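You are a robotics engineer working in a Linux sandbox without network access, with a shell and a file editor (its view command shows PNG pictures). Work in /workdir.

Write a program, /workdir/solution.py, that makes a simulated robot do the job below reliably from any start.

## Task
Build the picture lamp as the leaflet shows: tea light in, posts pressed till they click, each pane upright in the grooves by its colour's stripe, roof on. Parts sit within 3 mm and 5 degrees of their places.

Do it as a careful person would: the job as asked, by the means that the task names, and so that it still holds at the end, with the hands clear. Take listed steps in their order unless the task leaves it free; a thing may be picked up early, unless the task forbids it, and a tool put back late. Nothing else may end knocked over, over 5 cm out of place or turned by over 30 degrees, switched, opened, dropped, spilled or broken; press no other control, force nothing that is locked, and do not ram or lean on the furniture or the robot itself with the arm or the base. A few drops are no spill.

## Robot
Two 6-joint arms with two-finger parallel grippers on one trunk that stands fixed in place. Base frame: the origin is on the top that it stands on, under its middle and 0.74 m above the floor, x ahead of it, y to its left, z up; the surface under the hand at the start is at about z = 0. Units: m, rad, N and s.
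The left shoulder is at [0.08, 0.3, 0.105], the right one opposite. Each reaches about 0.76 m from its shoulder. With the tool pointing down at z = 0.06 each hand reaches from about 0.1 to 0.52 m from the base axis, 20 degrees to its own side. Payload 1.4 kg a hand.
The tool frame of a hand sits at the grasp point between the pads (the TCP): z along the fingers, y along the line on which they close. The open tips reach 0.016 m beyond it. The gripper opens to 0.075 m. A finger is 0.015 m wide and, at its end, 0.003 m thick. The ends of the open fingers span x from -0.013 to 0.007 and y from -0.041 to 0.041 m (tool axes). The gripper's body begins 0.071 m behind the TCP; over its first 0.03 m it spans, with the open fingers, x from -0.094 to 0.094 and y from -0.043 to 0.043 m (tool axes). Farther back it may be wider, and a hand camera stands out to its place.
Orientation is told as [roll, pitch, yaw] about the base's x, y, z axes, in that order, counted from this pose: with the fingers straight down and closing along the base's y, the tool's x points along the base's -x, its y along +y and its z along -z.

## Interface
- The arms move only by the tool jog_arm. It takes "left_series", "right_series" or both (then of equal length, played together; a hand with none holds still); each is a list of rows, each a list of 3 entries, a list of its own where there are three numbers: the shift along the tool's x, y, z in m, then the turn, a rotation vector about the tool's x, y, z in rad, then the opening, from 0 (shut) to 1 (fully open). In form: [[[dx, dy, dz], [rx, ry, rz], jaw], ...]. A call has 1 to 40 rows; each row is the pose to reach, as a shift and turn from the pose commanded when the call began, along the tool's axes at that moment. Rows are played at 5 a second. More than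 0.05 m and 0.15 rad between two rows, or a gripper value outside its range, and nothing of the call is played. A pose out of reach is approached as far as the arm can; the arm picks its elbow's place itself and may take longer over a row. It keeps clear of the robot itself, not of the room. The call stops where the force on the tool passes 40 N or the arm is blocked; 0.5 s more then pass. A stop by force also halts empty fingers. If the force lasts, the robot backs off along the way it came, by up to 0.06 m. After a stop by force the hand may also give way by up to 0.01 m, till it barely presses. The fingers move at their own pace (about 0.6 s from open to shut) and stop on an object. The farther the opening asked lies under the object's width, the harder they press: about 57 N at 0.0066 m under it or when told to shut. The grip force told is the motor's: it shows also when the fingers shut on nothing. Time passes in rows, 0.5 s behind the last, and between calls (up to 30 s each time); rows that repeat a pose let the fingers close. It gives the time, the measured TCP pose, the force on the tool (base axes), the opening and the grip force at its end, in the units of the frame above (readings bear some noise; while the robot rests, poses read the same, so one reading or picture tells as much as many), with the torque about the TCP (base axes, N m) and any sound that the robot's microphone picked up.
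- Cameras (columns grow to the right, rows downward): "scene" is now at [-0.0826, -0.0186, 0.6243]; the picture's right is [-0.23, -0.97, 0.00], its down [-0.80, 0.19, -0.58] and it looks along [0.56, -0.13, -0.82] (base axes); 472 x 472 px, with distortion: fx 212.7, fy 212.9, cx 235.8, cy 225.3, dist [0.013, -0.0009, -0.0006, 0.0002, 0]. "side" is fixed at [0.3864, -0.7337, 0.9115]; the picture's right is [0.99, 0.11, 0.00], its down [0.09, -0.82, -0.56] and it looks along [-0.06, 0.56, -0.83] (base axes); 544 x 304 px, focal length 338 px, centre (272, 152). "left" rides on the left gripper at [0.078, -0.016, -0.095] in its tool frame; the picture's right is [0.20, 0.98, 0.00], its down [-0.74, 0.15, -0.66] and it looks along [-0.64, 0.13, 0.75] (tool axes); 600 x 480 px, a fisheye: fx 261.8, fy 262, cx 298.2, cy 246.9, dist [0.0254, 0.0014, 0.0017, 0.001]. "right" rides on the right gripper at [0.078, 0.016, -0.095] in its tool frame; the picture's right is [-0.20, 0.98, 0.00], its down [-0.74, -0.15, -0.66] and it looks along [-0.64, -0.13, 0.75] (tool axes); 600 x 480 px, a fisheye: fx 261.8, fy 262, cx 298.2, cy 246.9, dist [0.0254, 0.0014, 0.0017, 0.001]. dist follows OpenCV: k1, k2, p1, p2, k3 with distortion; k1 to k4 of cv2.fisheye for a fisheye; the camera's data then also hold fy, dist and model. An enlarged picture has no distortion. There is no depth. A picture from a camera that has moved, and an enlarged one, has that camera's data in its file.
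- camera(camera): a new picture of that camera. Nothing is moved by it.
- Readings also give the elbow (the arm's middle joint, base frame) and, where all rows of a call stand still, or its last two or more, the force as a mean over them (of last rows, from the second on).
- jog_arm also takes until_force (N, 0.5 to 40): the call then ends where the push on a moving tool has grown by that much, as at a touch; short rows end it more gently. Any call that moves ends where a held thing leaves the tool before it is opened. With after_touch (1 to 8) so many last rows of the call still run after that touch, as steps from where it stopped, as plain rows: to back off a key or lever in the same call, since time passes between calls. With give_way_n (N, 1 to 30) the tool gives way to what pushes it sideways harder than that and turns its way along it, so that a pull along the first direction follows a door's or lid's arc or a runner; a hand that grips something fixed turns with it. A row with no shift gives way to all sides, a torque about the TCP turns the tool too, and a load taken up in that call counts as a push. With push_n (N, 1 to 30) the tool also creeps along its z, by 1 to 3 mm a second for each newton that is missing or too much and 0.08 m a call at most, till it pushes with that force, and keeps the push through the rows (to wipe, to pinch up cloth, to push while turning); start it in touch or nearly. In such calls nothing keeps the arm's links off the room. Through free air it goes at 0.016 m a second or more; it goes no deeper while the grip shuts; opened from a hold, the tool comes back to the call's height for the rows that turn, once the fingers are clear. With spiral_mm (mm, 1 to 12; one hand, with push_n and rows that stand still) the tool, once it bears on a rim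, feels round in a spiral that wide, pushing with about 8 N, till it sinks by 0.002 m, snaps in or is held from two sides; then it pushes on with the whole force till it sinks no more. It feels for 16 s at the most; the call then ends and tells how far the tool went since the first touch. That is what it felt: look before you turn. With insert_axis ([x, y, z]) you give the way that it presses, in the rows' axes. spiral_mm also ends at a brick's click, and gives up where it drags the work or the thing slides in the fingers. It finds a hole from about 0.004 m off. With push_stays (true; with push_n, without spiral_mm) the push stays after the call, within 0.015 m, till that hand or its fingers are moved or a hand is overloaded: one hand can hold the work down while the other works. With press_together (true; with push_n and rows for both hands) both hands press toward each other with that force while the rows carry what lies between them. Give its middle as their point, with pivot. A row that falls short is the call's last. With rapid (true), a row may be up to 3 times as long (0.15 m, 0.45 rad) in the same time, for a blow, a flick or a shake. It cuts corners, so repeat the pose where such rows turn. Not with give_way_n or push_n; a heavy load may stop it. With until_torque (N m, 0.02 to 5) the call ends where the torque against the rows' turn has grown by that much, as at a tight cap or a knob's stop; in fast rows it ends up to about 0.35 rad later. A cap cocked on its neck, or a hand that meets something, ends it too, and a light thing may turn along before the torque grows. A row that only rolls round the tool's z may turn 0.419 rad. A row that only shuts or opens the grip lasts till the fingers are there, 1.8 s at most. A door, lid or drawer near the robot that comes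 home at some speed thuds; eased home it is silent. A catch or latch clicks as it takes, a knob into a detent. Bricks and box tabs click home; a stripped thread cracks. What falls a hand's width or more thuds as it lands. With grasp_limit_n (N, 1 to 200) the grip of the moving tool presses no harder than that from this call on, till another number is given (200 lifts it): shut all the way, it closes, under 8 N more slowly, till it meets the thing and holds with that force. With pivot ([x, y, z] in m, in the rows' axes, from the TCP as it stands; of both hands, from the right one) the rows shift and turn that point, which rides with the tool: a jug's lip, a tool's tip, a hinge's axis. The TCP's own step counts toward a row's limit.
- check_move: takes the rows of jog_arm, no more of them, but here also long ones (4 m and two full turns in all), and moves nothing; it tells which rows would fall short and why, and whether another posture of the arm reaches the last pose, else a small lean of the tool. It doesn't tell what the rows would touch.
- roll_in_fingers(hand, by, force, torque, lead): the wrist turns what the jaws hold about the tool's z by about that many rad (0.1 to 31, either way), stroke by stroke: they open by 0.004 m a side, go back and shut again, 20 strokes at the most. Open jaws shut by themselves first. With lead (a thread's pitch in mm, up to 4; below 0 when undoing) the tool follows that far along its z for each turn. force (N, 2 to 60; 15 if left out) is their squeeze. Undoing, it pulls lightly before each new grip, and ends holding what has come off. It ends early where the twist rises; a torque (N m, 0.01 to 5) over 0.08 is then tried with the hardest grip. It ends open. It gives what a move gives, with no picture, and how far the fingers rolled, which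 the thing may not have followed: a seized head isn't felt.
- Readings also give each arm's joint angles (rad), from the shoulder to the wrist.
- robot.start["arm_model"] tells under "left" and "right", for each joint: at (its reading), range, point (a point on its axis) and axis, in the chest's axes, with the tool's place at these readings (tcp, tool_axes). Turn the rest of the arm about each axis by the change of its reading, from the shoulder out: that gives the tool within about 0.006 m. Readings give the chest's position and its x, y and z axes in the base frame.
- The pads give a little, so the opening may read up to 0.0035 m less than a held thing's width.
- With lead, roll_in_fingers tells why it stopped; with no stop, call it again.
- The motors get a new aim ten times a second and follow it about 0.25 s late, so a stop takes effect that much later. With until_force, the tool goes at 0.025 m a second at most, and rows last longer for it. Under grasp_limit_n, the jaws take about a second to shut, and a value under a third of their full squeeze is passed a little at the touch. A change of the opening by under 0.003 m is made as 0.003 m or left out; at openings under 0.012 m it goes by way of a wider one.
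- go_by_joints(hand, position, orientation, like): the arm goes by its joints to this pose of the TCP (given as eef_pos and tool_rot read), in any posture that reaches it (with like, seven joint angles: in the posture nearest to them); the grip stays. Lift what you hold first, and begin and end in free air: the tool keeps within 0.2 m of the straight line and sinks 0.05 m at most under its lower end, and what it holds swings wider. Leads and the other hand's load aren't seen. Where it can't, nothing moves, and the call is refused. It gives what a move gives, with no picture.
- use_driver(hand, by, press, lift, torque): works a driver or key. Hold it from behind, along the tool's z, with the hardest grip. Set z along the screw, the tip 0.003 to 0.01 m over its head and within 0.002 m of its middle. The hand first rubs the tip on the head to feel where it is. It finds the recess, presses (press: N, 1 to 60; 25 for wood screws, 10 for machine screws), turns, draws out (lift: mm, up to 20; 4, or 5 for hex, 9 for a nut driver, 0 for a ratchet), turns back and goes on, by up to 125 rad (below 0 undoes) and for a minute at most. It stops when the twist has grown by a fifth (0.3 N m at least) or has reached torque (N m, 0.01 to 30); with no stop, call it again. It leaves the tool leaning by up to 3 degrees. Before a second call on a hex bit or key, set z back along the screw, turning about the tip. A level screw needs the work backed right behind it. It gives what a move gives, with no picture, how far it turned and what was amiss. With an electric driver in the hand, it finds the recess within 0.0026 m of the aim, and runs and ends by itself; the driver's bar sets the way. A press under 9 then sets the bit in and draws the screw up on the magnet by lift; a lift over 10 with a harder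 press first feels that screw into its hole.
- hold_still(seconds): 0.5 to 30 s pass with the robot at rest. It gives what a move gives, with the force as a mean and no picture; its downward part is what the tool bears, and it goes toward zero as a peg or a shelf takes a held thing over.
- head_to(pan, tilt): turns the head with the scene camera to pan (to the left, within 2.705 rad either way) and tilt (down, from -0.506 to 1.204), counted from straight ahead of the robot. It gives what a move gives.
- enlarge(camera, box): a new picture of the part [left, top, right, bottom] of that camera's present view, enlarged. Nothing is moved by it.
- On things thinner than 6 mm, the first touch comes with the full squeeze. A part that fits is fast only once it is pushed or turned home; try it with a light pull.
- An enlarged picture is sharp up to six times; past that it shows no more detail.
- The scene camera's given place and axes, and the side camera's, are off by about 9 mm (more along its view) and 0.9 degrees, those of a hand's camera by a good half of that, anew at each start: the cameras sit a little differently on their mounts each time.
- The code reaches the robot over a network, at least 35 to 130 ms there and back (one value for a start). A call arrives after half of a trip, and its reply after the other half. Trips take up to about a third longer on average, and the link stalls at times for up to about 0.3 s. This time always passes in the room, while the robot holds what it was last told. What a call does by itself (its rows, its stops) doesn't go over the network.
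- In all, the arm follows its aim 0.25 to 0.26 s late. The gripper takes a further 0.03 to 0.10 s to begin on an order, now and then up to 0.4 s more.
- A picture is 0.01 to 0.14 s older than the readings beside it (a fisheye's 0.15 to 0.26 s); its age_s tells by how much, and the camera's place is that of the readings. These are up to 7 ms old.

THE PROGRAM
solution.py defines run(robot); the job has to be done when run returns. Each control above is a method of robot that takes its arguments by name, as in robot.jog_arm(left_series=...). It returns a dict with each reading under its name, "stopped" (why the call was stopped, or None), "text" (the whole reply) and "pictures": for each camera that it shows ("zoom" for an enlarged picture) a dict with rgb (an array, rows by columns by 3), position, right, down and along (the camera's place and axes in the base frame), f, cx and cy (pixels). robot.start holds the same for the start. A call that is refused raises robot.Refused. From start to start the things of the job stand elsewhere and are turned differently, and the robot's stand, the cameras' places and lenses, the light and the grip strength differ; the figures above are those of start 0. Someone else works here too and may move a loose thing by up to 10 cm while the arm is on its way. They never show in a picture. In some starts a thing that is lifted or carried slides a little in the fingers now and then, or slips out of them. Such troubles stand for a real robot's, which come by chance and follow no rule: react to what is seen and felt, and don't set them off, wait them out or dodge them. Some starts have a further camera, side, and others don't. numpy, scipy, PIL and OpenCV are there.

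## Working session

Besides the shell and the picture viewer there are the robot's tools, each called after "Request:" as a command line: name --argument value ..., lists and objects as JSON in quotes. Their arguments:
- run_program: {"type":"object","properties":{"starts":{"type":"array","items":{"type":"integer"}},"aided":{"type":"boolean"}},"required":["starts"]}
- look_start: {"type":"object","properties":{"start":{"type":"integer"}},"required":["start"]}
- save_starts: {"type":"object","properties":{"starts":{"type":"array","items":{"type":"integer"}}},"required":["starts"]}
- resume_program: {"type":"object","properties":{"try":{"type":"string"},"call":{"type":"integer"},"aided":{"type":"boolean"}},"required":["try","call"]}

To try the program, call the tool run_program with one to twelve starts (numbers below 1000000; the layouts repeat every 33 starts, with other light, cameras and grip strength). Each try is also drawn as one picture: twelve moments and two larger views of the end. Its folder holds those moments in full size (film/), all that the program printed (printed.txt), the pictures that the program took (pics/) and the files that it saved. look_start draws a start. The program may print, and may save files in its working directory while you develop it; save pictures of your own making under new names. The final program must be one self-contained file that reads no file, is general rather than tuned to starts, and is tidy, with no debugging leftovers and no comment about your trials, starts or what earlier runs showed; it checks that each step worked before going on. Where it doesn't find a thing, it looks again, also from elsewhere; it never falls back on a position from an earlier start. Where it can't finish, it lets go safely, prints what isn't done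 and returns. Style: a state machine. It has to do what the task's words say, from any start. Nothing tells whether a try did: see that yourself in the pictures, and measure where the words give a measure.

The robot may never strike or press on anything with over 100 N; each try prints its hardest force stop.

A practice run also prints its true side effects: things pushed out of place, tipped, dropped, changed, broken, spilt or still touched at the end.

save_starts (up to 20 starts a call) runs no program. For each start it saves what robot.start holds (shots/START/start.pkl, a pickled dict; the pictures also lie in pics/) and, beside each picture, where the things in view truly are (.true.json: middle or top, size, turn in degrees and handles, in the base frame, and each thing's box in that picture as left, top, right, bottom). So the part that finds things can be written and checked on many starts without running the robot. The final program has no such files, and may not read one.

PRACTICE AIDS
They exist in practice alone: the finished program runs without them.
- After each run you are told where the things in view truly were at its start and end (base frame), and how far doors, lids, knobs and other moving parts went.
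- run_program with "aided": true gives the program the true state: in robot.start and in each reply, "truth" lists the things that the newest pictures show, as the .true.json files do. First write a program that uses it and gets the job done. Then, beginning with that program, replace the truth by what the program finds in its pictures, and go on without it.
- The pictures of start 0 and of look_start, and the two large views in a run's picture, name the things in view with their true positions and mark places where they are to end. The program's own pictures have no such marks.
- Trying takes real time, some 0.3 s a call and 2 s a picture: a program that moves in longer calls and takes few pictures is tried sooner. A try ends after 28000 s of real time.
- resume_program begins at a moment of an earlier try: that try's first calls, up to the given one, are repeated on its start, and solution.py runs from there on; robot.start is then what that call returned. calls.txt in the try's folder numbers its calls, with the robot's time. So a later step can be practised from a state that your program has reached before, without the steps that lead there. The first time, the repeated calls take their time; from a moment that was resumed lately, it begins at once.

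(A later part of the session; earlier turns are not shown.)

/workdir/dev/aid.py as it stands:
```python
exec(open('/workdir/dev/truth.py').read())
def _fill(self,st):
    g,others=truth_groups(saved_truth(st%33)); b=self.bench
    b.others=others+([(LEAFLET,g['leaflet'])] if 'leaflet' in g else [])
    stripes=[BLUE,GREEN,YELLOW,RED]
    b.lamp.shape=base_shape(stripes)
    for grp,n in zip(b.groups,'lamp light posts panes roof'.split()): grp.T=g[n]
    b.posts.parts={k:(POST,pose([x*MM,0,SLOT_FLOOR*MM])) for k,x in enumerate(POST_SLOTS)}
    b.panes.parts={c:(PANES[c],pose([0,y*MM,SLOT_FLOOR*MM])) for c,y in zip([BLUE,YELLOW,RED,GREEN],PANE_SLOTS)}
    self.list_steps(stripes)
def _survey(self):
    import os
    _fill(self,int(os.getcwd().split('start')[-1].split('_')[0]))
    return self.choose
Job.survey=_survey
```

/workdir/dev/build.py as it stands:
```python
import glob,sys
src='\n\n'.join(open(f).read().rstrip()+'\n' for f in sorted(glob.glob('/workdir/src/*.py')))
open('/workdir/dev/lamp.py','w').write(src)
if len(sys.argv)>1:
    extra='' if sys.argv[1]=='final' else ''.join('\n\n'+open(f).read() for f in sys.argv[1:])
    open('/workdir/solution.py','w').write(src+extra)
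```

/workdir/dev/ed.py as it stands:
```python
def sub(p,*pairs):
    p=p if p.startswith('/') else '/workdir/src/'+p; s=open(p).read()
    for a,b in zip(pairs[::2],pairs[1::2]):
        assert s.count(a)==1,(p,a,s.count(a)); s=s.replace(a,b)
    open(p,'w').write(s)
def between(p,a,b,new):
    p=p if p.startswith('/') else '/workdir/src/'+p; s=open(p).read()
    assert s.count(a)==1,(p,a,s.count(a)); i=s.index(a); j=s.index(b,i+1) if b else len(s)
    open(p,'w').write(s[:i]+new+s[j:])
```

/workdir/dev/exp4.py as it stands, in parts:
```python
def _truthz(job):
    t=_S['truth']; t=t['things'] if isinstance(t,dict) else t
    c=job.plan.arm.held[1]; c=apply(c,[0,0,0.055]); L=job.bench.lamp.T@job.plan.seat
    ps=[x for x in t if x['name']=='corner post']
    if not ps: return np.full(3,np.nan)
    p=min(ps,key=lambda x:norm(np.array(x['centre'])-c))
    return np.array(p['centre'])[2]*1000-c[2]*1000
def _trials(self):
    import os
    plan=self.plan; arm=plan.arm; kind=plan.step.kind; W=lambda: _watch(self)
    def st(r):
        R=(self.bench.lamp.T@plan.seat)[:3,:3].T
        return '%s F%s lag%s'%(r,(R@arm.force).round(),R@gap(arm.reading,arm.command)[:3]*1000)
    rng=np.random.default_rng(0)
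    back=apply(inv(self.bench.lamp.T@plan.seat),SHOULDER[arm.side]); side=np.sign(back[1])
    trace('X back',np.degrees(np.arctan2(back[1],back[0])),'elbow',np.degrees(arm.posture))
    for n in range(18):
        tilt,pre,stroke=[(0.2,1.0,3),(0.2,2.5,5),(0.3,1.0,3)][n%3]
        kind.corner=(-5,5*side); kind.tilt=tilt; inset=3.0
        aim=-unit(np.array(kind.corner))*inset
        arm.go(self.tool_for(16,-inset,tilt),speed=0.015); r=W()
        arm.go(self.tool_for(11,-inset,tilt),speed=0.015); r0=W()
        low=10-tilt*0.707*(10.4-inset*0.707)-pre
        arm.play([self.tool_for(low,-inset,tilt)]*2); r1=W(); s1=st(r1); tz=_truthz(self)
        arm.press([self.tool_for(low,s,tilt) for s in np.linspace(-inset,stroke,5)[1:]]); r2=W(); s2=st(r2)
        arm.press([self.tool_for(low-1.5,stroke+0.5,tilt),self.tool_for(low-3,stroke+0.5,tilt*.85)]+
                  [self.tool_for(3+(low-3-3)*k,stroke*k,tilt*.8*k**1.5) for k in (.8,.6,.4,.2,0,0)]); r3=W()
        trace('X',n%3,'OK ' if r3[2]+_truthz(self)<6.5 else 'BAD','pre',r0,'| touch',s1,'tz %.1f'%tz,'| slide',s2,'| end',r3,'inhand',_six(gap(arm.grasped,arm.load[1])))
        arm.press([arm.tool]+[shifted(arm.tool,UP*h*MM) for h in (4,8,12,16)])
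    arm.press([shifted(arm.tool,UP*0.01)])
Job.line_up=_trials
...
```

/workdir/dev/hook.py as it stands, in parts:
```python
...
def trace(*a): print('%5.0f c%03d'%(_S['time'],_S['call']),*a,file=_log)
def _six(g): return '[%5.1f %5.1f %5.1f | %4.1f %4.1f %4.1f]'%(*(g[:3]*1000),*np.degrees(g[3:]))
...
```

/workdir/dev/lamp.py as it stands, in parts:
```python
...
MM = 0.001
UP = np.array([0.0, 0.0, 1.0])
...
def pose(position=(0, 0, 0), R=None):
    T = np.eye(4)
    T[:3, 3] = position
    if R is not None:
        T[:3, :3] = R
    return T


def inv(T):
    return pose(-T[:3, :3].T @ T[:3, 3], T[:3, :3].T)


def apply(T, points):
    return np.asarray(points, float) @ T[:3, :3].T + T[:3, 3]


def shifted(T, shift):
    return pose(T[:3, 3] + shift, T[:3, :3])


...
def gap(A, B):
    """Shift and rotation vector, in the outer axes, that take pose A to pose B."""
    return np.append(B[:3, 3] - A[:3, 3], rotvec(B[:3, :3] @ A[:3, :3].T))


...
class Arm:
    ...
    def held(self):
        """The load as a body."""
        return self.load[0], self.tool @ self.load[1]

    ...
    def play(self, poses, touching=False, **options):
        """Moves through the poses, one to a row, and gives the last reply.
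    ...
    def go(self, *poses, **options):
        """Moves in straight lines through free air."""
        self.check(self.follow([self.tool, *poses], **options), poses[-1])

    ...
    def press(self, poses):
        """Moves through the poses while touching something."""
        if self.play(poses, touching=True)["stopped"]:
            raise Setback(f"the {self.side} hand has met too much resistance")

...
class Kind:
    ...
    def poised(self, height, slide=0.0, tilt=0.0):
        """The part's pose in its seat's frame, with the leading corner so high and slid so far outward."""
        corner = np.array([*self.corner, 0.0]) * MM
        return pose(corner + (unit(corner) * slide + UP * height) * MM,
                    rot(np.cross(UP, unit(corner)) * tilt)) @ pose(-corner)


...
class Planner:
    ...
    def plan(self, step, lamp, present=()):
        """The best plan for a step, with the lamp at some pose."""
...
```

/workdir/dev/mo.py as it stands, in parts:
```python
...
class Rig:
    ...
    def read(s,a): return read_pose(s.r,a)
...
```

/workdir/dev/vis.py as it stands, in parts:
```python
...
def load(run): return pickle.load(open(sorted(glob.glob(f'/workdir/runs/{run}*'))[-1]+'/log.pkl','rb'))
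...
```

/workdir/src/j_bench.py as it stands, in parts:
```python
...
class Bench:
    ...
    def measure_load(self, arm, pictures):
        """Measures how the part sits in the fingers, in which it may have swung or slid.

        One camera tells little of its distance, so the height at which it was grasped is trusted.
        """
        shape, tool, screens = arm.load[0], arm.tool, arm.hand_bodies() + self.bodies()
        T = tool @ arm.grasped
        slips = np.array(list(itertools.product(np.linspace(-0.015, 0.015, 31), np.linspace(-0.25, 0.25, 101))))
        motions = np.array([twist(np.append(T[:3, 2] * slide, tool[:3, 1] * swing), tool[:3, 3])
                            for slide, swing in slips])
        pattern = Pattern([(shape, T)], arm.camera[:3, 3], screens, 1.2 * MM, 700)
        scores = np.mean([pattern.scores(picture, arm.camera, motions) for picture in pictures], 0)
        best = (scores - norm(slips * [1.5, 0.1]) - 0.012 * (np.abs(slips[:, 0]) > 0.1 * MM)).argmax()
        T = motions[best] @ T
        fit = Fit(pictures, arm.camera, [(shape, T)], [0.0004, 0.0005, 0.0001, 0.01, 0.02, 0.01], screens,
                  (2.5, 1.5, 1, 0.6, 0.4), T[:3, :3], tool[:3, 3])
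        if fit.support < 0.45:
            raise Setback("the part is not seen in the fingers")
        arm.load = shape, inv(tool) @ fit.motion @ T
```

Request:
run_program --starts '[26,22,9]' --aided true

```text
start 26: the program ran to its end; ended at 284 s after 305 calls; force stops 0; side effects: gr post1 is still touched; picture: runs/021_start26/film.png
truly, at the start (base frame, m): picture lamp base middle [0.197, 0.075, 0.013], turned 97.0 degrees; electric tea light middle [0.136, -0.048, 0.018], turned -45.0 degrees; red picture pane middle [0.382, -0.155, 0.054], turned -63.0 degrees; blue picture pane middle [0.309, -0.192, 0.054], turned -63.0 degrees; green picture pane middle [0.422, -0.135, 0.054], turned -63.0 degrees; yellow picture pane middle [0.347, -0.173, 0.054], turned -63.0 degrees; picture lamp roof middle [0.489, 0.113, 0.028], turned -19.0 degrees; corner post middle [0.346, 0.3, 0.06], turned -96.0 degrees; corner post middle [0.341, 0.255, 0.06], turned -96.0 degrees; corner post middle [0.336, 0.211, 0.06], turned -96.0 degrees; corner post middle [0.331, 0.166, 0.06], turned -96.0 degrees; post holder middle [0.339, 0.233, 0.015], turned -96.0 degrees; pane holder middle [0.364, -0.164, 0.012], turned -63.0 degrees; picture lamp leaflet middle [0.703, 0.087, 0.133], turned -89.0 degrees; snake plant middle [0.705, -0.578, 0.25], turned -71.0 degrees
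truly, at the end (base frame, m): picture lamp base middle [0.197, 0.075, 0.013], turned 97.0 degrees; electric tea light middle [0.136, -0.048, 0.018], turned -45.0 degrees; red picture pane middle [0.382, -0.155, 0.054], turned -63.0 degrees; blue picture pane middle [0.309, -0.192, 0.054], turned -63.0 degrees; green picture pane middle [0.422, -0.135, 0.054], turned -63.0 degrees; yellow picture pane middle [0.347, -0.173, 0.054], turned -63.0 degrees; picture lamp roof middle [0.489, 0.113, 0.028], turned -19.0 degrees; corner post middle [0.252, 0.03, 0.092], turned -173.0 degrees; corner post middle [0.341, 0.255, 0.06], turned -96.0 degrees; corner post middle [0.336, 0.211, 0.06], turned -96.0 degrees; corner post middle [0.331, 0.166, 0.06], turned -96.0 degrees; post holder middle [0.339, 0.233, 0.015], turned -96.0 degrees; pane holder middle [0.364, -0.164, 0.012], turned -63.0 degrees; picture lamp leaflet middle [0.703, 0.087, 0.133], turned -89.0 degrees

start 22: the program ran to its end; ended at 280 s after 306 calls; force stops 0; side effects: gr post2 is still touched; picture: runs/021_start22/film.png
truly, at the start (base frame, m): picture lamp base middle [0.472, -0.022, 0.013], turned 2.0 degrees; electric tea light middle [0.172, -0.019, 0.018], turned -116.0 degrees; red picture pane middle [0.425, -0.265, 0.054], turned -120.0 degrees; blue picture pane middle [0.355, -0.225, 0.054], turned -120.0 degrees; green picture pane middle [0.464, -0.287, 0.054], turned -120.0 degrees; yellow picture pane middle [0.391, -0.246, 0.054], turned -120.0 degrees; picture lamp roof middle [0.431, 0.323, 0.028], turned 42.0 degrees; corner post middle [0.253, 0.289, 0.06], turned -118.0 degrees; corner post middle [0.232, 0.249, 0.06], turned -118.0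 degrees; corner post middle [0.211, 0.21, 0.06], turned -118.0 degrees; corner post middle [0.189, 0.17, 0.06], turned -118.0 degrees; pane holder middle [0.408, -0.255, 0.012], turned -120.0 degrees; post holder middle [0.221, 0.23, 0.015], turned -118.0 degrees; picture lamp leaflet middle [0.695, 0.094, 0.133], turned -79.0 degrees
truly, at the end (base frame, m): picture lamp base middle [0.472, -0.022, 0.013], turned 2.0 degrees; electric tea light middle [0.172, -0.019, 0.018], turned -116.0 degrees; red picture pane middle [0.425, -0.265, 0.054], turned -120.0 degrees; blue picture pane middle [0.355, -0.225, 0.054], turned -120.0 degrees; green picture pane middle [0.464, -0.287, 0.054], turned -120.0 degrees; yellow picture pane middle [0.391, -0.246, 0.054], turned -120.0 degrees; picture lamp roof middle [0.431, 0.323, 0.028], turned 42.0 degrees; corner post middle [0.253, 0.289, 0.06], turned -118.0 degrees; corner post middle [0.523, 0.027, 0.105], turned -88.0 degrees; corner post middle [0.211, 0.21, 0.06], turned -118.0 degrees; corner post middle [0.189, 0.17, 0.06], turned -118.0 degrees; picture lamp leaflet middle [0.695, 0.094, 0.133], turned -79.0 degrees; pane holder middle [0.408, -0.255, 0.012], turned -120.0 degrees; post holder middle [0.221, 0.23, 0.015], turned -118.0 degrees

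start 9: the program ran to its end; ended at 257 s after 305 calls; force stops 0; side effects: gr post3 is still touched; picture: runs/021_start9/film.png
truly, at the start (base frame, m): picture lamp base middle [0.225, -0.063, 0.013], turned -132.0 degrees; electric tea light middle [0.332, -0.239, 0.018], turned -134.0 degrees; red picture pane middle [0.286, -0.412, 0.054], turned -96.0 degrees; blue picture pane middle [0.205, -0.403, 0.054], turned -96.0 degrees; green picture pane middle [0.33, -0.417, 0.054], turned -96.0 degrees; yellow picture pane middle [0.247, -0.408, 0.054], turned -96.0 degrees; picture lamp roof middle [0.428, 0.117, 0.028], turned -91.0 degrees; corner post middle [0.247, 0.242, 0.06], turned -121.0 degrees; corner post middle [0.224, 0.203, 0.06], turned -121.0 degrees; corner post middle [0.201, 0.165, 0.06], turned -121.0 degrees; corner post middle [0.178, 0.126, 0.06], turned -121.0 degrees; pane holder middle [0.266, -0.41, 0.012], turned -96.0 degrees; post holder middle [0.212, 0.184, 0.015], turned -121.0 degrees; mug middle [0.75, 0.48, 0.048], turned 47.0 degrees; picture lamp leaflet middle [0.655, -0.026, 0.133], turned -93.0 degrees
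truly, at the end (base frame, m): picture lamp base middle [0.225, -0.063, 0.013], turned -132.0 degrees; electric tea light middle [0.332, -0.239, 0.018], turned -134.0 degrees; red picture pane middle [0.286, -0.412, 0.054], turned -96.0 degrees; blue picture pane middle [0.205, -0.403, 0.054], turned -96.0 degrees; green picture pane middle [0.33, -0.417, 0.054], turned -96.0 degrees; yellow picture pane middle [0.247, -0.408, 0.054], turned -96.0 degrees; picture lamp roof middle [0.428, 0.117, 0.028], turned -91.0 degrees; corner post middle [0.247, 0.242, 0.06], turned -121.0 degrees; corner post middle [0.224, 0.203, 0.06], turned -121.0 degrees; corner post middle [0.229, -0.134, 0.092], turned -132.0 degrees; corner post middle [0.178, 0.126, 0.06], turned -121.0 degrees; pane holder middle [0.266, -0.41, 0.012], turned -96.0 degrees; post holder middle [0.212, 0.184, 0.015], turned -121.0 degrees; picture lamp leaflet middle [0.655, -0.026, 0.133], turned -93.0 degrees
```

```bash
cd /workdir && for s in 26 22 9; do grep " X \|== reach" runs/021_start$s/trace.txt | cut -c12- | sed 's/\[ */[/g; s/  */ /g; s/\. / /g; s/\.\]/]/g; s/inhand.*| / /' ; done
```

```text
== reach post 3 left tilt 30 z 94 cost 0.30
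X back -152.63503196129668 elbow [-49.8 18.4 77.2 76.1 15.9 27.6]
X 0 OK pre [2.8 0.5 11.3] | touch [-0.1 0.9 8.3] F[-5 -3 0] lag[0.4 1.1 -0.2] tz -0.6 | slide [-1.1 -0.2 7.3] F[3 3 1] lag[-1.3 0.2 0.4] | end [-0.7 -0.2 2.5]  -0.1 -0.1 0.1]
X 1 OK pre [2.2 1.6 12 ] | touch [2 1.4 6.5] F[-4 -2 6] lag[0.1 1.2 -1.8] tz 1.2 | slide [0.8 0.1 7.3] F[4 2 1] lag[-3.4 -2.1 -1 ] | end [-0.7 0.2 5.5]  -0.1 -0.1 0.1]
X 2 OK pre [-0.6 2.8 11 ] | touch [0.4 2.3 8.9] F[-1 0 8] lag[1 0.3 -1.2] tz -0.6 | slide [2.7 2.9 7.4] F[1 1 4] lag[-2.3 -2.9 -1.6] | end [-0.7 0.3 4.8]  -0.1 -0.0 0.2]
X 0 OK pre [2 3.3 9.8] | touch [1.8 2.9 8.5] F[-1 1 2] lag[0.4 -0.2 -0.7] tz 0.2 | slide [0.2 -0.1 8.4] F[2 3 2] lag[-1.5 -1.5 -0.6] | end [-0.8 0.2 4.5]  -0.1 -0.0 0.2]
X 1 OK pre [2.3 2.3 9 ] | touch [2.6 2.5 8 ] F[0 1 6] lag[-0.4 -0.3 -1.3] tz 0.7 | slide [-2 -0.8 9.9] F[2 2 1] lag[-2.8 -1.9 -1.9] | end [-0.7 0.3 2.8]  -0.1 0.1 0.2]
X 2 OK pre [-1.1 2.9 11.3] | touch [0.8 2.8 9 ] F[0 -2 8] lag[1.7 -1.3 -1.2] tz -0.6 | slide [2.9 3.1 7.5] F[2 2 2] lag[-2.4 -2.4 -1.7] | end [-0.7 0.2 5 ]  -0.1 0.1 0.2]
X 0 BAD pre [-0.6 2.7 11 ] | touch [-0.3 2.6 9.7] F[0 0 8] lag[2.1 -0.7 -1.4] tz -1.0 | slide [-0.5 2.4 9.7] F[3 2 2] lag[-1.5 -3.1 -2.1] | end [-0.1 2.4 11.1]  -0.2 2.8 0.1]
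X 1 OK pre [1.8 1.4 8.8] | touch [0.7 1.6 9.2] F[1 -0 2] lag[-0.2 -0.2 -1 ] tz -0.5 | slide [-1 -0.2 8.4] F[3 3 1] lag[-2.2 -2.1 -2.1] | end [-0.5 0.3 3.6]  -0.2 2.7 0.2]
X 2 OK pre [1.3 2.7 9.6] | touch [-0.7 1.2 9.3] F[-2 0 -1] lag[0.3 0.3 -0.6] tz -1.1 | slide [-0.6 0.6 8 ] F[2 2 2] lag[-1.5 -1.9 -0.6] | end [1.5 0.3 0.5]  -0.3 1.7 0.3]
X 0 OK pre [1.9 2 12.2] | touch [3.6 2.2 5.7] F[-2 1 4] lag[0.2 1 -0.6] tz 2.0 | slide [-2.1 -1.9 10.4] F[2 3 1] lag[-2.5 -0.7 -0 ] | end [1.6 0.5 1.3]  -0.3 1.6 0.3]
X 1 OK pre [-0.1 2.3 10.7] | touch [2.6 3.2 7.7] F[-2 -3 11] lag[1.5 -0.3 -2.5] tz 1.1 | slide [-1.6 -0.9 9.5] F[2 3 1] lag[-3.5 -0.7 -2 ] | end [1.7 0.5 1.5]  -0.3 2.1 0.3]
X 2 OK pre [3 2.8 10.2] | touch [-0.4 1.4 8.4] F[0 0 1] lag[-0.1 -0.1 0.3] tz -1.2 | slide [-0.8 0.1 7.7] F[3 2 2] lag[-1.3 -1.6 -0.2] | end [0.8 0.4 0.1]  -0.3 2.6 0.3]
X 0 OK pre [3.3 3.1 11.1] | touch [1.2 2.9 9.5] F[-4 -2 1] lag[-0.4 0.3 -1.5] tz -0.9 | slide [-1 1.1 8.4] F[4 3 0] lag[-1 -1.8 -0.6] | end [1.6 0.1 1.3]  -0.3 2.2 0.3]
X 1 OK pre [1.9 1.1 11.7] | touch [-0.6 0.4 6.8] F[3 2 2] lag[1.3 1.3 -0.6] tz -1.2 | slide [1.3 0.2 7.1] F[2 3 1] lag[-1.5 -1.6 -2 ] | end [-0.2 0.4 3 ]  -0.3 3.0 0.3]
X 2 OK pre [1.9 2 11.8] | touch [2.9 1.9 6 ] F[-0 1 3] lag[-0.1 0.8 -0.5] tz 1.4 | slide [-1 -0.5 10.4] F[2 2 1] lag[-2.7 -1.8 -1.5] | end [-0.5 0.2 2.3]  -0.2 3.6 0.2]
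X 0 OK pre [2.6 2.1 11.8] | touch [0.1 1.1 8.1] F[0 1 2] lag[0.5 0.4 -0.4] tz -0.5 | slide [-0.9 -0.1 7.6] F[2 2 2] lag[-1.3 -1.2 0.1] | end [-0.5 0.3 2.3]  -0.2 3.6 0.2]
X 1 OK pre [2.1 3.1 9.5] | touch [2.6 2.5 7.6] F[-1 1 5] lag[-0.1 0.1 -1 ] tz 1.1 | slide [-2.1 -1.4 9.8] F[0 2 1] lag[-2.5 -1.4 -1.7] | end [1.6 0.5 0.1]  -0.3 2.4 0.3]
X 2 OK pre [-0.9 2 11.7] | touch [-0.1 0.9 5.7] F[2 -1 2] lag[0.8 0.2 1.5] tz -0.4 | slide [1.9 0.7 5.8] F[3 3 1] lag[-1.6 -0.5 -0 ] | end [-0.7 0 3.8]  -0.2 3.9 0.2]
== reach post 1 right tilt 60 z 94 cost 1.05
X back 123.02431118130418 elbow [30.6 42.2 48.7 53.3 -37.8 -55.1]
X 0 BAD pre [1.6 -2.7 12.1] | touch [1.5 -2.9 8.9] F[-0 0 2] lag[-1.4 -0.2 -1.1] tz -0.2 | slide [0.5 -0.4 7.2] F[2 -5 -0] lag[-2.1 1.4 0.2] | end [0.9 -0.2 8.2]  0.2 -0.6 0.3]
X 1 OK pre [3.1 -1.5 14.3] | touch [1.3 -2 8.5] F[-2 7 -1] lag[0.1 0.2 -2 ] tz 0.2 | slide [0.2 -0.3 7.2] F[2 -9 -0] lag[-2.6 2.4 -1.3] | end [-0 -0.4 5.5]  0.1 -0.5 0.1]
X 2 BAD pre [3.7 0.2 10.9] | touch [3.5 -0.9 10.6] F[-0 -1 1] lag[-0.6 -1.3 -2.8] tz -0.2 | slide [-1 1 9.1] F[3 -6 0] lag[-1 0.6 -2 ] | end [-2.1 -3.5 10 ]  0.2 -0.6 0.2]
X 0 BAD pre [2 -0.5 12.3] | touch [0.9 -0.8 10 ] F[-0 -2 1] lag[0.5 -1.2 -1.6] tz -0.3 | slide [0.1 -0.2 7.7] F[3 -7 -0] lag[-1.4 2 -0.5] | end [-0.5 -4.3 9.9]  0.2 -0.6 0.2]
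X 1 OK pre [1.9 -2.3 13.3] | touch [1.3 -1.8 8 ] F[-0 0 2] lag[-0.2 -0.3 -1.5] tz -0.4 | slide [0.4 -0.5 5.8] F[3 -8 -1] lag[-2.6 2.1 0.1] | end [-0.1 -0.4 5.5]  -0.0 -0.5 0.1]
X 2 OK pre [3.9 0.3 13.3] | touch [1.8 -2.2 11.2] F[-1 6 -1] lag[0.7 0.2 -3.2] tz 0.2 | slide [-0.3 0.5 8.9] F[3 -6 0] lag[-1.6 1.3 -2.3] | end [-0.1 -0.5 6.2]  0.2 -0.6 0.2]
X 0 BAD pre [2.5 -1.1 11 ] | touch [2.4 -1.4 10.9] F[-1 4 0] lag[0.6 -0.2 -2.4] tz -0.2 | slide [-0.6 -0.5 8.9] F[3 -9 1] lag[-1.7 1.7 -1.7] | end [0.1 -4.2 10 ]  0.3 -0.6 0.2]
X 1 BAD pre [0.9 -0.4 10.2] | touch [1.5 -1 9.1] F[-1 4 1] lag[0.1 -1 -2.2] tz 0.6 | slide [0.2 -0.2 7.6] F[4 -6 1] lag[-3 2.2 -1.6] | end [-0.1 -0.4 7.8]  0.1 -0.4 0.1]
X 2 BAD pre [4 -0.4 12.7] | touch [1.8 -2.1 10.6] F[0 1 0] lag[0.8 -0.2 -2.6] tz -0.2 | slide [-0.1 -0.8 8.6] F[3 -5 0] lag[-2.2 2 -1.9] | end [-0.6 -4.1 10 ]  0.3 -0.5 0.2]
X 0 BAD pre [2.3 -1.6 10.6] | touch [1.7 -2.2 9.9] F[0 1 0] lag[-0.5 -0.1 -1.9] tz -0.2 | slide [-0.3 0.2 8.5] F[3 -7 1] lag[-1 1.6 -0.7] | end [-0.8 -4 9.9]  0.3 -0.4 0.2]
X 1 OK pre [1.4 -1.2 11.8] | touch [0.1 -0.7 8.3] F[1 -4 0] lag[0.5 -0.8 -1.9] tz 0.4 | slide [0.2 -0.3 7.4] F[3 -9 -0] lag[-2.1 2.1 -1 ] | end [0.6 -0.5 4.4]  -0.0 -0.3 0.1]
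X 2 OK pre [3.4 -2.7 15.7] | touch [1 -0.5 9.3] F[0 -1 2] lag[0.5 -1.1 -2.1] tz 0.0 | slide [0.5 -0.5 7.7] F[4 -7 -0] lag[-1.7 1 -0.6] | end [-0.1 -0.2 2.7]  -0.1 -0.4 0.1]
X 0 OK pre [3.3 -1 13.5] | touch [0.4 -2.3 8.7] F[-2 6 1] lag[0.8 0.5 -0.5] tz -0.1 | slide [-0.3 -0 8.6] F[1 -5 0] lag[-1.4 0.6 -1.3] | end [-0.3 -0.5 5.3]  -0.0 -0.3 0.1]
X 1 OK pre [2.1 -2.1 13.9] | touch [0.8 -1.9 8.7] F[0 -0 1] lag[-0 -0.4 -2.1] tz -0.1 | slide [0 -0.2 7.8] F[4 -8 1] lag[-1.4 2.4 -1.7] | end [-0 -0.5 6 ]  0.2 -0.5 0.2]
X 2 OK pre [3.8 -2.1 15.7] | touch [3.4 -1.4 10.1] F[0 -1 2] lag[-1 -0.9 -2.6] tz 0.3 | slide [0.4 -0.5 7.6] F[4 -8 0] lag[-1.6 1.3 -1.3] | end [-0.2 -0.5 6 ]  -0.0 -0.6 0.0]
X 0 OK pre [2.2 -2.4 12.4] | touch [0.3 -0.7 8.9] F[2 -4 0] lag[1.4 -0.5 -0.9] tz -0.2 | slide [-1.1 0.6 9.1] F[3 -6 1] lag[-0.1 0.9 -1.1] | end [-0.1 -0.4 6 ]  -0.1 -0.5 0.1]
X 1 BAD pre [1.7 0.4 10.3] | touch [1.5 -2 9.7] F[1 -2 1] lag[0.5 -0.1 -2.7] tz 0.0 | slide [-1.3 0.9 9.5] F[3 -7 1] lag[-1 1.1 -3.7] | end [-1.5 -3.4 10 ]  0.4 -0.6 0.2]
X 2 BAD pre [3.1 0 10.7] | touch [1 -1.3 8 ] F[1 -5 -1] lag[0.4 -1 -1 ] tz 0.3 | slide [-2.2 -0.4 9.4] F[2 -3 1] lag[-0 1.8 -1.9] | end [-1.6 -3.8 10 ]  0.3 -0.4 0.2]
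== reach post 1 left tilt 30 z 94 cost 0.30
X back 152.77767361263565 elbow [-62.7 35.8 51 71.6 1.6 -24.4]
X 0 OK pre [2.7 -1.7 10.7] | touch [2.1 -2.8 10.2] F[-4 1 -2] lag[-0.3 0 -1.8] tz 0.5 | slide [-0.1 -0.9 8 ] F[5 -3 1] lag[-1.5 1.5 -0.6] | end [0.4 -0.5 4.7]  0.1 0.3 0.2]
X 1 OK pre [1.5 -2.7 12.4] | touch [1.7 -2.8 8.5] F[3 -2 6] lag[0.7 0.2 -1.9] tz 0.2 | slide [0.6 -2.1 8.5] F[4 -3 1] lag[-3.5 3.5 -2.5] | end [0.5 -0.5 2.9]  0.1 0.2 0.0]
X 2 OK pre [2.1 -1.5 13.1] | touch [0.9 -2.5 8 ] F[-5 2 0] lag[-0.4 -0 -0.8] tz 0.3 | slide [0.1 -2 7.9] F[6 -3 1] lag[-2.1 2.5 -1.3] | end [0.4 -0.5 3.9]  0.0 0.3 0.0]
X 0 BAD pre [1.2 -2.6 13.2] | touch [0.6 -3.3 8.7] F[0 -0 1] lag[0.2 0.5 -0.9] tz -0.1 | slide [0.5 -3.3 8.6] F[5 -2 2] lag[-1.9 3.4 -1 ] | end [0.5 -2.5 9.8]  -0.0 0.4 -0.0]
X 1 BAD pre [1.4 -1.3 12.1] | touch [0.4 -2.3 8.5] F[-2 0 4] lag[0.3 -0.7 -1.9] tz 0.2 | slide [0.4 -2.3 8.4] F[3 -3 3] lag[-3.3 3.3 -2.1] | end [0.3 -2.1 9.7]  -0.0 0.5 -0.0]
X 2 BAD pre [3.1 -1.8 11.1] | touch [1 -3.1 9.6] F[-2 0 -1] lag[-0.1 -0.2 -2 ] tz -0.3 | slide [-0.4 -1 8.4] F[6 -3 3] lag[-1.7 1.9 -1.3] | end [2.3 0.4 9.7]  -0.1 0.4 -0.0]
X 0 BAD pre [1.8 -2.4 13.3] | touch [0.7 -2.9 8.6] F[2 -1 3] lag[0.2 0.1 -0.7] tz 0.1 | slide [0.7 -2.9 8.5] F[5 -4 2] lag[-2 3 -0.7] | end [0.6 -2.3 9.7]  -0.1 0.4 -0.1]
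X 1 OK pre [2.9 -1 10.7] | touch [0.6 -3 9.1] F[3 -1 3] lag[0.6 0.3 -2.1] tz -0.4 | slide [0.4 -2.9 8.4] F[6 -3 2] lag[-2.8 4 -2.7] | end [0.5 -0.5 3.5]  -0.1 0.5 -0.1]
X 2 OK pre [2.1 -2.9 13.9] | touch [0.6 -3.1 8 ] F[1 -1 5] lag[-0.1 0.1 -1 ] tz 0.3 | slide [0.5 -2.9 7.9] F[5 -3 2] lag[-1.9 3.2 -1 ] | end [0.5 -0.5 2.8]  -0.1 0.6 -0.1]
X 0 OK pre [2.1 -1.9 12.3] | touch [0.2 -2.3 9.4] F[-0 -1 2] lag[0.3 0.4 -1.3] tz 0.3 | slide [-0 -2.1 8.3] F[5 -3 1] lag[-1.7 2.8 -1 ] | end [0.5 -0.5 3.4]  -0.1 0.6 -0.2]
X 1 OK pre [2.3 -2.7 13.5] | touch [0.8 -2.7 8.5] F[1 -1 6] lag[0.4 -0.3 -1.6] tz 0.2 | slide [0.1 -1.8 8 ] F[4 -3 1] lag[-3.3 3.3 -2.1] | end [0.6 -0.3 2.4]  -0.1 0.6 -0.2]
X 2 OK pre [2.5 -1.8 13.6] | touch [0.4 -2.1 8.1] F[-0 -1 2] lag[0.5 -0.3 -1 ] tz 0.2 | slide [0.2 -0.3 7.4] F[6 -3 1] lag[-1.7 1.8 -0.6] | end [0.5 -0.5 2.4]  -0.1 0.7 -0.2]
X 0 OK pre [0.1 -2.6 10.6] | touch [1.8 -1.8 9.1] F[2 -1 1] lag[0.6 0.7 -0.8] tz 0.5 | slide [-0.5 -0.4 8.4] F[4 -3 2] lag[-1.6 0.9 -0.8] | end [0.5 -0.5 3.9]  -0.1 0.6 -0.1]
X 1 OK pre [2.1 -1.6 13.5] | touch [0.7 -1.5 7.5] F[-2 0 1] lag[0.4 -0.9 -1.2] tz 0.2 | slide [0.2 -0.2 6.7] F[5 -3 1] lag[-3.3 2.2 -0.7] | end [0.6 -0.5 2.7]  -0.2 0.6 -0.2]
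X 2 OK pre [2 -1.8 13.8] | touch [-0.1 -2.2 8.4] F[0 1 2] lag[0.8 0.4 -1.3] tz -0.1 | slide [0.2 -0.3 7.4] F[6 -3 1] lag[-2.2 1.7 -0.3] | end [0.6 -0.5 2.4]  -0.2 0.6 -0.1]
X 0 OK pre [2.7 -3 13.9] | touch [0.5 -2 9 ] F[-0 1 2] lag[0.4 -0.6 -0.4] tz -0.3 | slide [0.2 -0.3 6.3] F[4 -2 1] lag[-2.2 2 0.3] | end [0.6 -0.5 2.4]  -0.2 0.6 -0.2]
X 1 BAD pre [2.2 -2.5 12.8] | touch [0.9 -3 8.5] F[-6 3 -1] lag[-0.1 -0.1 -1.7] tz 0.2 | slide [0.7 -2.7 8.5] F[4 -3 1] lag[-3.3 4.3 -2.5] | end [0.5 -2.4 9.7]  -0.1 0.7 -0.1]
X 2 OK pre [1.8 -1.4 10.9] | touch [0.2 -2 7.7] F[3 -2 1] lag[-0.2 -0.2 -0.5] tz 0.6 | slide [-0.3 -0.2 8.3] F[4 -3 1] lag[-1.2 1.7 -0.7] | end [0.5 -0.5 3.3]  -0.2 0.7 -0.1]
```

```bash
cd /workdir && python3 - <<'E'
exec(open('dev/ed.py').read())
sub('j_bench.py','0.012 * (np.abs','0.05 * (np.abs')
s=open('dev/exp4.py').read()
i=s.index("    for n in range(18):"); j=s.index("    arm.press([shifted(arm.tool,UP*0.01)])")
s=s[:i]+'''    sx=np.sign(back[0]); first=0 if abs(back[0])<abs(back[1]) else 1
    kind.corner=(5*sx,5*side)
    def at(a1,a2,h,tilt):
        a=np.array([a1,a2] if first==0 else [a2,a1])*[sx,side]
        return self.bench.lamp.T@plan.seat@pose([*(a*MM),0])@kind.poised(h,0,tilt)@inv(arm.load[1])
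    def ab(r):
        a=r[:2]*[sx,side]
        return np.array([a[first],a[1-first],r[2]])
    for n in range(18):
        tilt,k1,k2=[(0.3,4,3),(0.3,7,3),(0.22,5,2.5)][n%3]
        arm.go(at(-2,-3,16,tilt),speed=0.015); r=W()
        arm.go(at(-2,-3,11,tilt),speed=0.015); r0=W()
        low=10-tilt*0.707*7.4
        extra=0.3; tries=0
        for tries in range(4):
            arm.play([at(-2,-3,low-extra,tilt)]*2,touching=True)
            h=(apply(inv(self.bench.lamp.T@plan.seat)@arm.held[1],np.array([*kind.corner,0])*MM))[2]/MM
            if h<low+0.7: break
            extra+=min(h-low,1.0)
        r1=W(); s1=st(ab(r1)); tz=_truthz(self); low-=extra
        arm.press([at(a1,a2,low-dz,tilt) for a1,a2,dz in [(1,-3,0),(k1,-2,0),(k1,0,0),(k1/2,k2/2,0.3),(1.5,k2,1),(k1,1,1),(1.5,k2,2),(k1/2,k2/2,3),(1.5,1.5,4)]]); r2=W(); s2=st(ab(r2))
        arm.press([at(1.5*k,1.5*k,low-4-(1-k)*1,tilt*k) for k in (.8,.6,.4,.2,0,0)]); r3=W()
        trace('X',n%3,'OK ' if r3[2]+_truthz(self)<6.5 else 'BAD','pre',ab(r0),'| touch',tries,s1,'tz %.1f'%tz,'| slide',s2,'| end',ab(r3),'inhand',_six(gap(arm.grasped,arm.load[1])))
        arm.press([arm.tool]+[shifted(arm.tool,UP*h*MM) for h in (4,8,12,16)])
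'''+s[j:]
open('dev/exp4.py','w').write(s)
E
python3 dev/build.py dev/aid.py dev/hook.py dev/exp4.py
```

```text
(no output)
```

Request:
run_program --starts '[22,9,32]' --aided true

```text
start 22: the program ran to its end; ended at 316 s after 326 calls; force stops 0; side effects: gr post2 is still touched; picture: runs/022_start22/film.png
truly, at the start (base frame, m): picture lamp base middle [0.472, -0.022, 0.013], turned 2.0 degrees; electric tea light middle [0.172, -0.019, 0.018], turned -116.0 degrees; red picture pane middle [0.425, -0.265, 0.054], turned -120.0 degrees; blue picture pane middle [0.355, -0.225, 0.054], turned -120.0 degrees; green picture pane middle [0.464, -0.287, 0.054], turned -120.0 degrees; yellow picture pane middle [0.391, -0.246, 0.054], turned -120.0 degrees; picture lamp roof middle [0.431, 0.323, 0.028], turned 42.0 degrees; corner post middle [0.253, 0.289, 0.06], turned -118.0 degrees; corner post middle [0.232, 0.249, 0.06], turned -118.0 degrees; corner post middle [0.211, 0.21, 0.06], turned -118.0 degrees; corner post middle [0.189, 0.17, 0.06], turned -118.0 degrees; pane holder middle [0.408, -0.255, 0.012], turned -120.0 degrees; post holder middle [0.221, 0.23, 0.015], turned -118.0 degrees; picture lamp leaflet middle [0.695, 0.094, 0.133], turned -79.0 degrees
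truly, at the end (base frame, m): picture lamp base middle [0.472, -0.022, 0.013], turned 2.0 degrees; electric tea light middle [0.172, -0.019, 0.018], turned -116.0 degrees; red picture pane middle [0.425, -0.265, 0.054], turned -120.0 degrees; blue picture pane middle [0.355, -0.225, 0.054], turned -120.0 degrees; green picture pane middle [0.464, -0.287, 0.054], turned -120.0 degrees; yellow picture pane middle [0.391, -0.246, 0.054], turned -120.0 degrees; picture lamp roof middle [0.431, 0.323, 0.028], turned 42.0 degrees; corner post middle [0.254, 0.288, 0.06], turned -118.0 degrees; corner post middle [0.519, 0.03, 0.105], turned -88.0 degrees; corner post middle [0.211, 0.21, 0.06], turned -118.0 degrees; corner post middle [0.189, 0.17, 0.06], turned -118.0 degrees; picture lamp leaflet middle [0.695, 0.094, 0.133], turned -79.0 degrees; pane holder middle [0.408, -0.255, 0.012], turned -120.0 degrees; post holder middle [0.222, 0.229, 0.015], turned -118.0 degrees

start 9: the program ran to its end; ended at 291 s after 328 calls; force stops 0; side effects: gr post3 is still touched; picture: runs/022_start9/film.png
truly, at the start (base frame, m): picture lamp base middle [0.225, -0.063, 0.013], turned -132.0 degrees; electric tea light middle [0.332, -0.239, 0.018], turned -134.0 degrees; red picture pane middle [0.286, -0.412, 0.054], turned -96.0 degrees; blue picture pane middle [0.205, -0.403, 0.054], turned -96.0 degrees; green picture pane middle [0.33, -0.417, 0.054], turned -96.0 degrees; yellow picture pane middle [0.247, -0.408, 0.054], turned -96.0 degrees; picture lamp roof middle [0.428, 0.117, 0.028], turned -91.0 degrees; corner post middle [0.247, 0.242, 0.06], turned -121.0 degrees; corner post middle [0.224, 0.203, 0.06], turned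 -121.0 degrees; corner post middle [0.201, 0.165, 0.06], turned -121.0 degrees; corner post middle [0.178, 0.126, 0.06], turned -121.0 degrees; pane holder middle [0.266, -0.41, 0.012], turned -96.0 degrees; post holder middle [0.212, 0.184, 0.015], turned -121.0 degrees; mug middle [0.75, 0.48, 0.048], turned 47.0 degrees; picture lamp leaflet middle [0.655, -0.026, 0.133], turned -93.0 degrees
truly, at the end (base frame, m): picture lamp base middle [0.225, -0.063, 0.013], turned -132.0 degrees; electric tea light middle [0.332, -0.239, 0.018], turned -134.0 degrees; red picture pane middle [0.286, -0.412, 0.054], turned -96.0 degrees; blue picture pane middle [0.205, -0.403, 0.054], turned -96.0 degrees; green picture pane middle [0.33, -0.417, 0.054], turned -96.0 degrees; yellow picture pane middle [0.247, -0.408, 0.054], turned -96.0 degrees; picture lamp roof middle [0.428, 0.117, 0.028], turned -91.0 degrees; corner post middle [0.247, 0.242, 0.06], turned -121.0 degrees; corner post middle [0.224, 0.203, 0.06], turned -121.0 degrees; corner post middle [0.229, -0.134, 0.095], turned -132.0 degrees; corner post middle [0.178, 0.126, 0.06], turned -121.0 degrees; pane holder middle [0.266, -0.41, 0.012], turned -96.0 degrees; post holder middle [0.212, 0.184, 0.015], turned -121.0 degrees; picture lamp leaflet middle [0.655, -0.026, 0.133], turned -93.0 degrees

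start 32: the program ran to its end; ended at 333 s after 338 calls; force stops 0; side effects: gr post1 is still touched; picture: runs/022_start32/film.png
truly, at the start (base frame, m): picture lamp base middle [0.394, -0.021, 0.013], turned 16.0 degrees; electric tea light middle [0.195, 0.147, 0.018], turned 71.0 degrees; red picture pane middle [0.179, -0.105, 0.054], turned -100.0 degrees; blue picture pane middle [0.099, -0.091, 0.054], turned -100.0 degrees; green picture pane middle [0.223, -0.112, 0.054], turned -100.0 degrees; yellow picture pane middle [0.14, -0.098, 0.054], turned -100.0 degrees; picture lamp roof middle [0.522, 0.141, 0.028], turned -116.0 degrees; corner post middle [0.482, 0.362, 0.06], turned -135.0 degrees; corner post middle [0.45, 0.33, 0.06], turned -135.0 degrees; corner post middle [0.418, 0.299, 0.06], turned -135.0 degrees; corner post middle [0.386, 0.267, 0.06], turned -135.0 degrees; post holder middle [0.434, 0.314, 0.015], turned -135.0 degrees; picture lamp leaflet middle [0.522, -0.224, 0.133], turned -136.0 degrees; pane holder middle [0.16, -0.102, 0.012], turned -100.0 degrees; snake plant middle [0.126, -0.618, 0.25], turned -117.0 degrees
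truly, at the end (base frame, m): picture lamp base middle [0.394, -0.021, 0.013], turned 16.0 degrees; electric tea light middle [0.195, 0.147, 0.018], turned 71.0 degrees; red picture pane middle [0.179, -0.105, 0.054], turned -100.0 degrees; blue picture pane middle [0.099, -0.091, 0.054], turned -100.0 degrees; green picture pane middle [0.223, -0.112, 0.054], turned -100.0 degrees; yellow picture pane middle [0.14, -0.098, 0.054], turned -100.0 degrees; picture lamp roof middle [0.522, 0.141, 0.028], turned -116.0 degrees; corner post middle [0.455, -0.057, 0.095], turned -75.0 degrees; corner post middle [0.45, 0.33, 0.06], turned -135.0 degrees; corner post middle [0.418, 0.299, 0.06], turned -135.0 degrees; corner post middle [0.386, 0.267, 0.06], turned -135.0 degrees; picture lamp leaflet middle [0.522, -0.224, 0.133], turned -136.0 degrees; pane holder middle [0.16, -0.102, 0.012], turned -100.0 degrees; post holder middle [0.434, 0.314, 0.015], turned -135.0 degrees
```

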